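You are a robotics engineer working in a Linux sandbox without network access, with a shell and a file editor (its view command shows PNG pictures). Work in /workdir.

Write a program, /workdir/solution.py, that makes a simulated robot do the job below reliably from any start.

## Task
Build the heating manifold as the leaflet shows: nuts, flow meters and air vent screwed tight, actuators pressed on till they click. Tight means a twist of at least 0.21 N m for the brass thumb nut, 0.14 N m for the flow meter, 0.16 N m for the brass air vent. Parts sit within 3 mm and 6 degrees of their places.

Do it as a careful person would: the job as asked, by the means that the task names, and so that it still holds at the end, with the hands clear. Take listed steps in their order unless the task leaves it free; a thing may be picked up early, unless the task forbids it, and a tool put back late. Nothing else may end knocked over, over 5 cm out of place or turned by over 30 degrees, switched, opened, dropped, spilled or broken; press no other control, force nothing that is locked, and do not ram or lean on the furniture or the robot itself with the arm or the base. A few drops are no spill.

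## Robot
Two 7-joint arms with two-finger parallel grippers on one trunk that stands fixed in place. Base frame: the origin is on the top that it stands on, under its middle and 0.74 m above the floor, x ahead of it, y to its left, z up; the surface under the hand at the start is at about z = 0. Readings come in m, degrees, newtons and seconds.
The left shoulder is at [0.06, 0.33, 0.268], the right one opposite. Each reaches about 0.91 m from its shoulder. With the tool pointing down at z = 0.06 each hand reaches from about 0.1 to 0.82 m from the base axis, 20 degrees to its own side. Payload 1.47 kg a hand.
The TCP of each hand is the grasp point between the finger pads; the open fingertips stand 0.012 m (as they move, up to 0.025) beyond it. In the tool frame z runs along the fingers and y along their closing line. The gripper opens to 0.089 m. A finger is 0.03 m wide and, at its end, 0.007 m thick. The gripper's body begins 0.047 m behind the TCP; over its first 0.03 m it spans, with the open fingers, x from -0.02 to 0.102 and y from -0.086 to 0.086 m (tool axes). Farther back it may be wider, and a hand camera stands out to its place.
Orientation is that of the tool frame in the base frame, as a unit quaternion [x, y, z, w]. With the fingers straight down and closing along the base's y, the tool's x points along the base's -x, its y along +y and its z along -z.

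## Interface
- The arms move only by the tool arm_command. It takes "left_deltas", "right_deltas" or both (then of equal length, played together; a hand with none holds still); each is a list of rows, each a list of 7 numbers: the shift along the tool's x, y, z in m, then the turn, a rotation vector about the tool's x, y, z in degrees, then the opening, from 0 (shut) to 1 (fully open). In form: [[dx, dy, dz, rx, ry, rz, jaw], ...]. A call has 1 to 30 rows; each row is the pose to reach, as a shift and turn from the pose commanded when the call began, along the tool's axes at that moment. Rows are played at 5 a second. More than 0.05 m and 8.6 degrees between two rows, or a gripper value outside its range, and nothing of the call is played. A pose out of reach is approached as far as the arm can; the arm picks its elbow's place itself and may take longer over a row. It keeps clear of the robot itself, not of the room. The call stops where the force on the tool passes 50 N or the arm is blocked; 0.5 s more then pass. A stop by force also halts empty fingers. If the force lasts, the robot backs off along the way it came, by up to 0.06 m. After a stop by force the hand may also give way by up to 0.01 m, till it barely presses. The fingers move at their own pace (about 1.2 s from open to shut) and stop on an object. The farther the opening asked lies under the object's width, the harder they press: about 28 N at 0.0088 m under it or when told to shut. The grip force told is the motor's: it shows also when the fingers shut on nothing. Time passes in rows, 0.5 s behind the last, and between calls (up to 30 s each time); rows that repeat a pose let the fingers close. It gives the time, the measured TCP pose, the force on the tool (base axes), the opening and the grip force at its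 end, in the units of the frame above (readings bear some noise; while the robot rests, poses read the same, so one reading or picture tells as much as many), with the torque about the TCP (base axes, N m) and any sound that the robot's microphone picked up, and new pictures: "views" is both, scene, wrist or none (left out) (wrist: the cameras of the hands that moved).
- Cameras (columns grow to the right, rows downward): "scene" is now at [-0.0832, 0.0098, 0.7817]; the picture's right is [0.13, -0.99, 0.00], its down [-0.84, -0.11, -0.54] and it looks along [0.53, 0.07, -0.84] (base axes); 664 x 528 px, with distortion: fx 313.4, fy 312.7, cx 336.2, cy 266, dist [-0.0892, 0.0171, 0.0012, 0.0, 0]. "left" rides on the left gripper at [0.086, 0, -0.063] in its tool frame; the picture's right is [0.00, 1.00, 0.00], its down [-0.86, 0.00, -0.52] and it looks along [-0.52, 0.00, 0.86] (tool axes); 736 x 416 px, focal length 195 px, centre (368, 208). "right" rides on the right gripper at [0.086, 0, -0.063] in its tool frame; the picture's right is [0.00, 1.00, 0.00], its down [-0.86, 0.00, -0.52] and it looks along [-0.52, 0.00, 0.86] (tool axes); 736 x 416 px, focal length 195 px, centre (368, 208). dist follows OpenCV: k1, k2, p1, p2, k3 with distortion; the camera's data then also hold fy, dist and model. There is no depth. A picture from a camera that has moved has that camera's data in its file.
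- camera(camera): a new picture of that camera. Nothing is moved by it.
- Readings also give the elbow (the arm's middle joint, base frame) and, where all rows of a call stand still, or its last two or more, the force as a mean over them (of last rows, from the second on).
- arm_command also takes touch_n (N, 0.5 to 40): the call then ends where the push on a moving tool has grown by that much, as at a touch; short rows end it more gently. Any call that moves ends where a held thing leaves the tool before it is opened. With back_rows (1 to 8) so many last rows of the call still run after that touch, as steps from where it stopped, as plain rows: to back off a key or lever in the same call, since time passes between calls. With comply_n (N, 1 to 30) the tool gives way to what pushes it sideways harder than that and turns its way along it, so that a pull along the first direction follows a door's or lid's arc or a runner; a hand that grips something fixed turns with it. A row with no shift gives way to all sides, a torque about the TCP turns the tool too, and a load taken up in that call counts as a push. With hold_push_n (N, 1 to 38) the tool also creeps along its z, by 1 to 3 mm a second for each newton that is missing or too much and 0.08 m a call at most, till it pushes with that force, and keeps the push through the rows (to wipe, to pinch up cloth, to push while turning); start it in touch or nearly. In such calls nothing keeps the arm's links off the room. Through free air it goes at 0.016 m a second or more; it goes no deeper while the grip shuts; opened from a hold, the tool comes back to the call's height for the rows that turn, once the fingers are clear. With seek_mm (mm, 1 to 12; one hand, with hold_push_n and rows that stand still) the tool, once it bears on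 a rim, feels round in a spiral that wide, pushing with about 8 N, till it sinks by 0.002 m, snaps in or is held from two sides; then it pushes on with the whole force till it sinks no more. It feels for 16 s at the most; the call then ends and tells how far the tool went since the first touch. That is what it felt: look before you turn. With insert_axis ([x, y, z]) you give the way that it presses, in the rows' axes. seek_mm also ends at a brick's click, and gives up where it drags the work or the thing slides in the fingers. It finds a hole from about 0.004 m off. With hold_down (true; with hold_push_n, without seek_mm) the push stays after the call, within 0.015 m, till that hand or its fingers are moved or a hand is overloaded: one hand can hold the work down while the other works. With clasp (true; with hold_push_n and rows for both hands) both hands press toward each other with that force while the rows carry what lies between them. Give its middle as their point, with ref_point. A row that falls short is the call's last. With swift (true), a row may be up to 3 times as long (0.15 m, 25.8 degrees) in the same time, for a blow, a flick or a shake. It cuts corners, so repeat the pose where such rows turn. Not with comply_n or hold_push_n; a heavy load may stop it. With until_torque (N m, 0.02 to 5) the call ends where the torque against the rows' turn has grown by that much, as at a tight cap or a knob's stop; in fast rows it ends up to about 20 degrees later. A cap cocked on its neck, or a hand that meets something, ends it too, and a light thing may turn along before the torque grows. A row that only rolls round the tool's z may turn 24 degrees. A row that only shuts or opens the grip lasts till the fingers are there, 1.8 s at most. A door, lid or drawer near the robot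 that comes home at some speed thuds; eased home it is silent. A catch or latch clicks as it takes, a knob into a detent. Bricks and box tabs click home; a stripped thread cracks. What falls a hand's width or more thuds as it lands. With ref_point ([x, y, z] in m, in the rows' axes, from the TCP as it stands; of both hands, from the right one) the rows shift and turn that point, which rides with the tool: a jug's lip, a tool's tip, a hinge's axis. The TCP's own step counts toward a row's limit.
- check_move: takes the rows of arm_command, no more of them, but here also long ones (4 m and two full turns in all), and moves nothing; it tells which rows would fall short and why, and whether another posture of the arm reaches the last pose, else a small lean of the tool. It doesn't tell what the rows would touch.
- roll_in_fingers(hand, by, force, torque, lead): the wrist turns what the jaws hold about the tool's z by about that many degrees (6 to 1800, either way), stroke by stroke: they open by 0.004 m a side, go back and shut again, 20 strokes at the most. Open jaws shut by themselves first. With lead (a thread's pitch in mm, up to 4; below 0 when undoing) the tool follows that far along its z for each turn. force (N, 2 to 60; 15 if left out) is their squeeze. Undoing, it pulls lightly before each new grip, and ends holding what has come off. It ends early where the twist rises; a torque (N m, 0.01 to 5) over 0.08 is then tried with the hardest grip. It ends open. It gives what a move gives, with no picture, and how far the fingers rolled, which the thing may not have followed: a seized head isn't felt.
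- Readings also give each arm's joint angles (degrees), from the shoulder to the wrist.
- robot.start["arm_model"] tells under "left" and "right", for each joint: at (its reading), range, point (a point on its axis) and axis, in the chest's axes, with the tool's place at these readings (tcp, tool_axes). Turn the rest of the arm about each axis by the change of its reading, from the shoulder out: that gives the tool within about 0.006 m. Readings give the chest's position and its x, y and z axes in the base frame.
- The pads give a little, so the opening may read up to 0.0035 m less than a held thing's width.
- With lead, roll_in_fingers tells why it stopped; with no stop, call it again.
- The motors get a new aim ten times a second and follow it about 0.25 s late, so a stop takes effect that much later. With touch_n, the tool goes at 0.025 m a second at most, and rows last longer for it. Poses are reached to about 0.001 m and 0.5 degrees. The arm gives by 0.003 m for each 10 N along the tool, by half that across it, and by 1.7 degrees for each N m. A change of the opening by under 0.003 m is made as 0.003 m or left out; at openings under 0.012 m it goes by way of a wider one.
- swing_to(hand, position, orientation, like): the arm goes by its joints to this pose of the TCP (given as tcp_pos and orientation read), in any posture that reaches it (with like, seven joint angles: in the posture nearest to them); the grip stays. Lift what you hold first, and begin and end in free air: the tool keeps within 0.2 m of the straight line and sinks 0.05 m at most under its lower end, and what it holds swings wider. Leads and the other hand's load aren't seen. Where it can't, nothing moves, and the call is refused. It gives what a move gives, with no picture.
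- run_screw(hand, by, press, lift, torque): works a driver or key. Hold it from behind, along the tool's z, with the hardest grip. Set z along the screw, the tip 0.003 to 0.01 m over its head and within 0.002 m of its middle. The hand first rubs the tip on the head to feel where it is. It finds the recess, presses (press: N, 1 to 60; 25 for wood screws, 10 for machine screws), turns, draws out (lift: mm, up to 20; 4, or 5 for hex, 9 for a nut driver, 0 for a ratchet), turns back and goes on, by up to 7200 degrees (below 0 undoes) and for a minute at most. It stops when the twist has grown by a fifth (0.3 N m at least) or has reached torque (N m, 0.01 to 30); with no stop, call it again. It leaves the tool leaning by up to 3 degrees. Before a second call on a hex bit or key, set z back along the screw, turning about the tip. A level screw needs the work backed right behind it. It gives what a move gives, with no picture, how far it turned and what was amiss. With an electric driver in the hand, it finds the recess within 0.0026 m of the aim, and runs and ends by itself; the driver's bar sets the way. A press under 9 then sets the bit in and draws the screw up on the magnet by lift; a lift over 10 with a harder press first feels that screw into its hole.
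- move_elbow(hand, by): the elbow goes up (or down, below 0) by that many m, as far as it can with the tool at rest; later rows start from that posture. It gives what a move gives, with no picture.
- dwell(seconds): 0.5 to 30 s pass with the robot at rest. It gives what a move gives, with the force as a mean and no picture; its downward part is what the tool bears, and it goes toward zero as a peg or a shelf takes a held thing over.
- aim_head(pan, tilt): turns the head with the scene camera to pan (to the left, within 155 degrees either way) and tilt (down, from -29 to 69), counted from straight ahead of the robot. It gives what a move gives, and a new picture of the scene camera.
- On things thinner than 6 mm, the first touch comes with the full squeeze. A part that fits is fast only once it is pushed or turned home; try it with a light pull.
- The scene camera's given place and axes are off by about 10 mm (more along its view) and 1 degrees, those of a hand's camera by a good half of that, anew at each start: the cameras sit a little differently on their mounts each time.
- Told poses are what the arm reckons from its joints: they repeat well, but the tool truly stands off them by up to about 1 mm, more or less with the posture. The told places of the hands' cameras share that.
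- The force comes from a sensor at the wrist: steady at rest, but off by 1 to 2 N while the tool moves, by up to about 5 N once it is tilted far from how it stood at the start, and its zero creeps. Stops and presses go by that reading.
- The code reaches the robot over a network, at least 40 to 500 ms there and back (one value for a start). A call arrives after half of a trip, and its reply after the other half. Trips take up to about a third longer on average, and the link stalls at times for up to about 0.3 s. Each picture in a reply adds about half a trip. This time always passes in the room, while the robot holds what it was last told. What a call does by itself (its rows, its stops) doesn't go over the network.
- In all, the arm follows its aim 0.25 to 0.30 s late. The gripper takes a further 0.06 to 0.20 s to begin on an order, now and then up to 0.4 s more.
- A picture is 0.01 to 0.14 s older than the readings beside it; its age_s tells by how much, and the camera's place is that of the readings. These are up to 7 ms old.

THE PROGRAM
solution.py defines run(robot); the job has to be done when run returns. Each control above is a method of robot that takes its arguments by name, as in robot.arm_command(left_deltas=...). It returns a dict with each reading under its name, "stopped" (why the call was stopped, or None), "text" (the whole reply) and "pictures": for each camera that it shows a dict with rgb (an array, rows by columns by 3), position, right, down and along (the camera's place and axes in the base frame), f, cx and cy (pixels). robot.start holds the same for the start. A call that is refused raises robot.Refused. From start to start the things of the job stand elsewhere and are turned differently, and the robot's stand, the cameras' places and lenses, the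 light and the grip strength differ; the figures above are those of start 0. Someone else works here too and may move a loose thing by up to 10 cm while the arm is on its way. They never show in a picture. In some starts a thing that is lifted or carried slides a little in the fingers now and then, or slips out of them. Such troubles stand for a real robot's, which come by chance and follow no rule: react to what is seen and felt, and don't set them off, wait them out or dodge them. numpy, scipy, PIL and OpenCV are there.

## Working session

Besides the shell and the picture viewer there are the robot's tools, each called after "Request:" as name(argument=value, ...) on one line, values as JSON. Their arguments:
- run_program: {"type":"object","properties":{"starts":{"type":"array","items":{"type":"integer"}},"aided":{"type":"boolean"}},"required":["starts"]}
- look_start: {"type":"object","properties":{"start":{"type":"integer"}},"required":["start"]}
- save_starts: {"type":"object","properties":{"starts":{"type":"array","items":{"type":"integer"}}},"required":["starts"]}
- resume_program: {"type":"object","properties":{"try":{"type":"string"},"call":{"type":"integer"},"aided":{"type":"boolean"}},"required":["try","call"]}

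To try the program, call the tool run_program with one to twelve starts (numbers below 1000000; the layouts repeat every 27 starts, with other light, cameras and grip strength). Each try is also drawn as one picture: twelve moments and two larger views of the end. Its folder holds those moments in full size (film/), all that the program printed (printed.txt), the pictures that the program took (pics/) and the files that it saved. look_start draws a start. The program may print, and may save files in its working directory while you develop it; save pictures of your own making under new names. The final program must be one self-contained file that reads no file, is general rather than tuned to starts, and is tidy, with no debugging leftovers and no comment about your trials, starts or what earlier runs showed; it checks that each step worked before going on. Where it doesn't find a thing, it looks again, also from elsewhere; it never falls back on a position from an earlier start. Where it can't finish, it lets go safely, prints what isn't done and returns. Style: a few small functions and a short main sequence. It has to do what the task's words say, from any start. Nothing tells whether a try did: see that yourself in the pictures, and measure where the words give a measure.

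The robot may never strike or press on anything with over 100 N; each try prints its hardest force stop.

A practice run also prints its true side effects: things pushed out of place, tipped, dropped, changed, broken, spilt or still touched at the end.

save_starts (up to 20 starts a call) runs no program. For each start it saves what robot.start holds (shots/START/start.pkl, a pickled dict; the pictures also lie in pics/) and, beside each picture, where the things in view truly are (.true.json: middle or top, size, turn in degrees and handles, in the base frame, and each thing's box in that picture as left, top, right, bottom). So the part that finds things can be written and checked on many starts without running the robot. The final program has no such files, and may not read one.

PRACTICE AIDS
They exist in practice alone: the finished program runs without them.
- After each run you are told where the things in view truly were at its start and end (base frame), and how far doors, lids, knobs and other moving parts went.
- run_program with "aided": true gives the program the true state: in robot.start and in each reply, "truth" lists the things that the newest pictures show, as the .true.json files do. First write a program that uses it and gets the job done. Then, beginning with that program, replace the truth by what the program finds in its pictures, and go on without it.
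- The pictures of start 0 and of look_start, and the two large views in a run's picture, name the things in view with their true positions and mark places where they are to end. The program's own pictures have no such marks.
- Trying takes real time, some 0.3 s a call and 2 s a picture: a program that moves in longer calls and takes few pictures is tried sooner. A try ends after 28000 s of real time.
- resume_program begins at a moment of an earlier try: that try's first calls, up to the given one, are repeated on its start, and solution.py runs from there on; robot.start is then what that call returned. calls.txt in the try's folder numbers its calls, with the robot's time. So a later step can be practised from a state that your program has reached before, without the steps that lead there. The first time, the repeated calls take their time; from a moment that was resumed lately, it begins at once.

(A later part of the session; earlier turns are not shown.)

View /workdir/tmp/a.png

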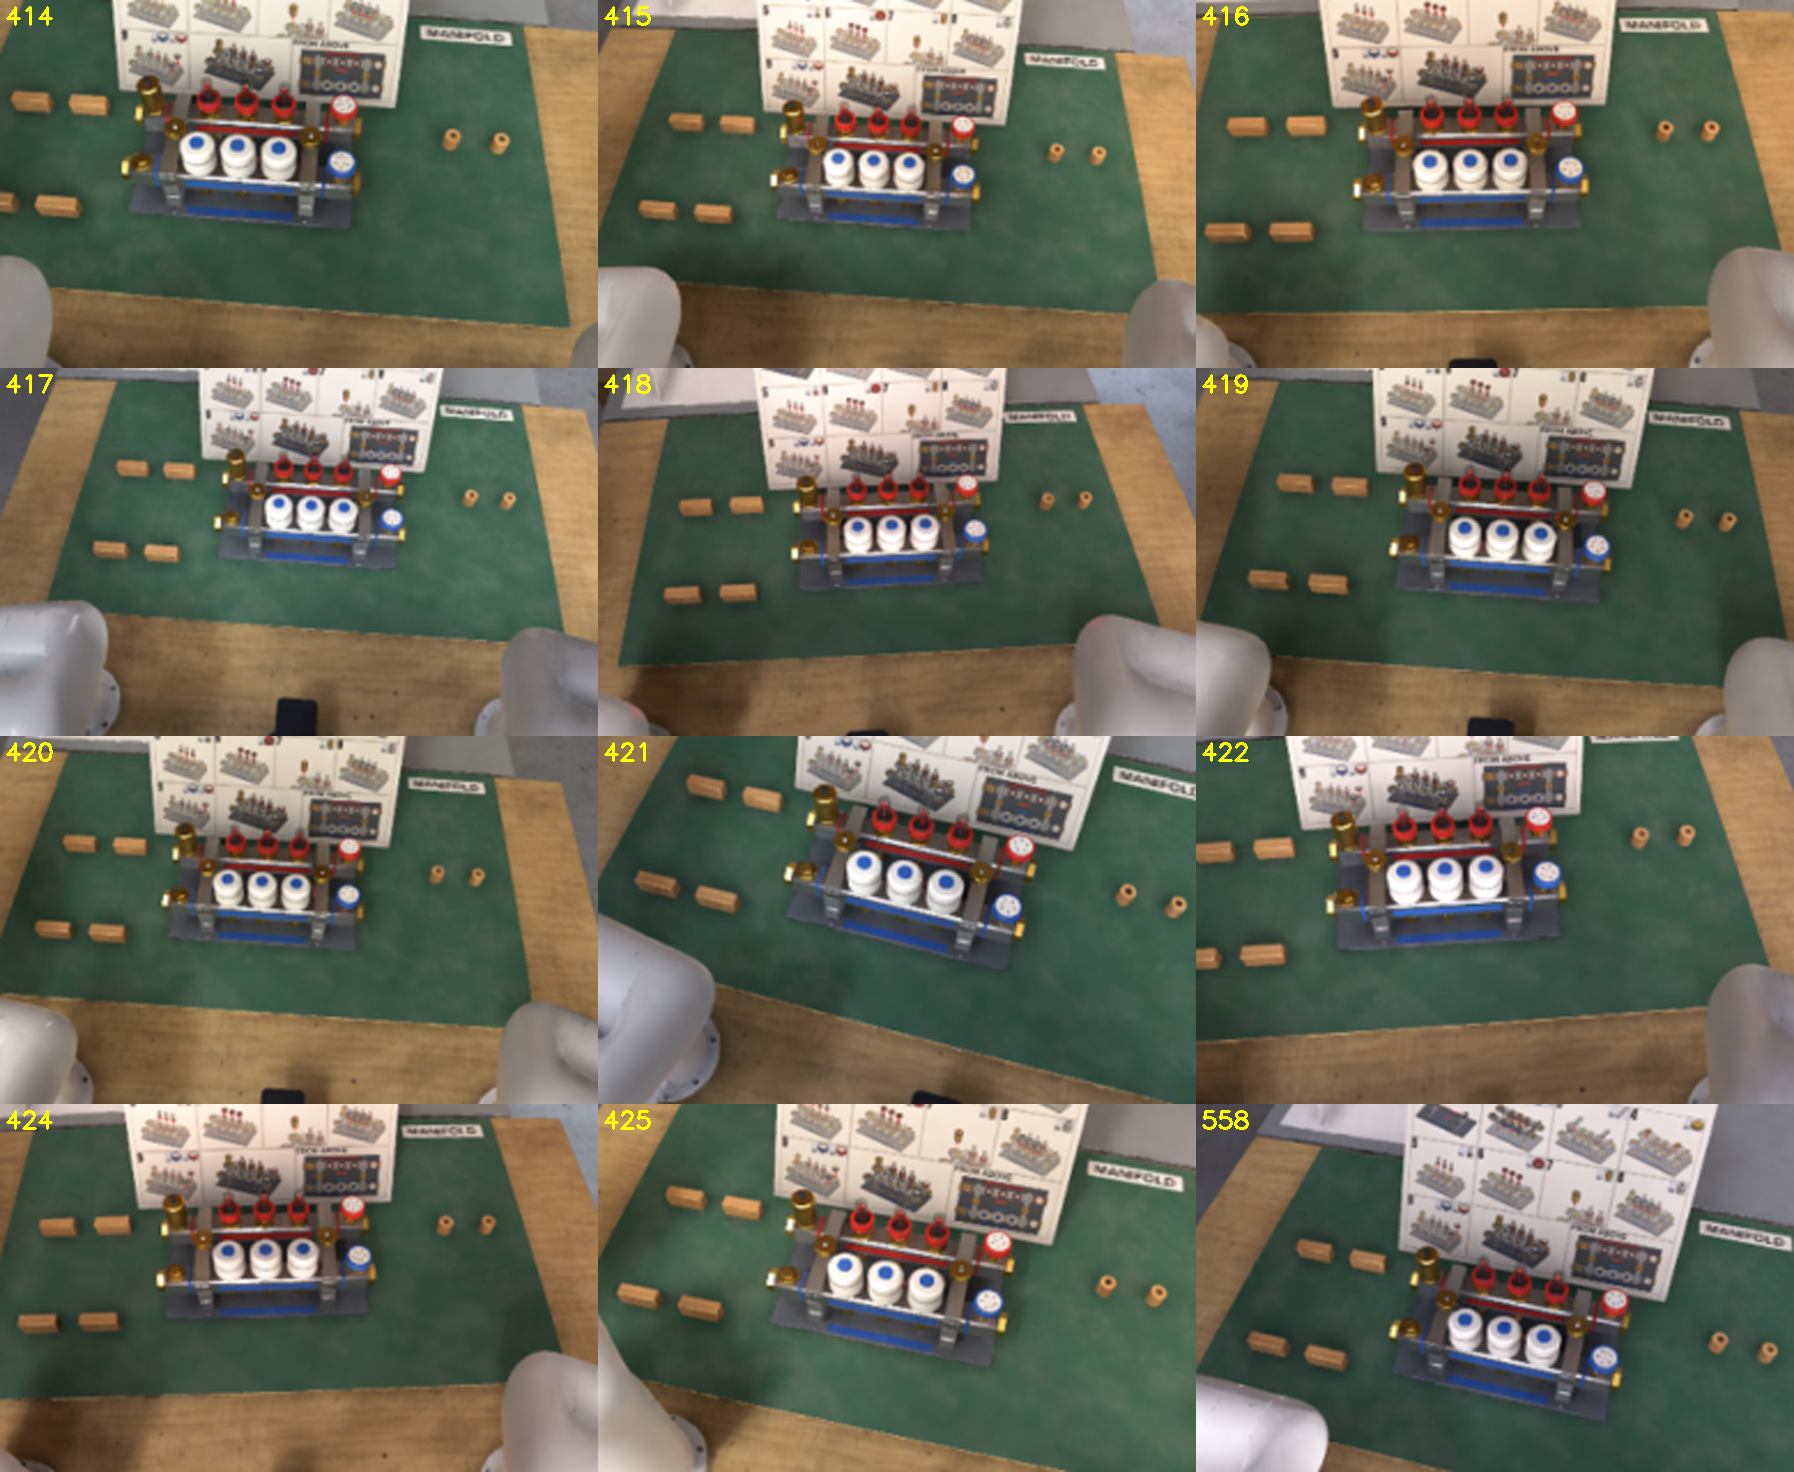

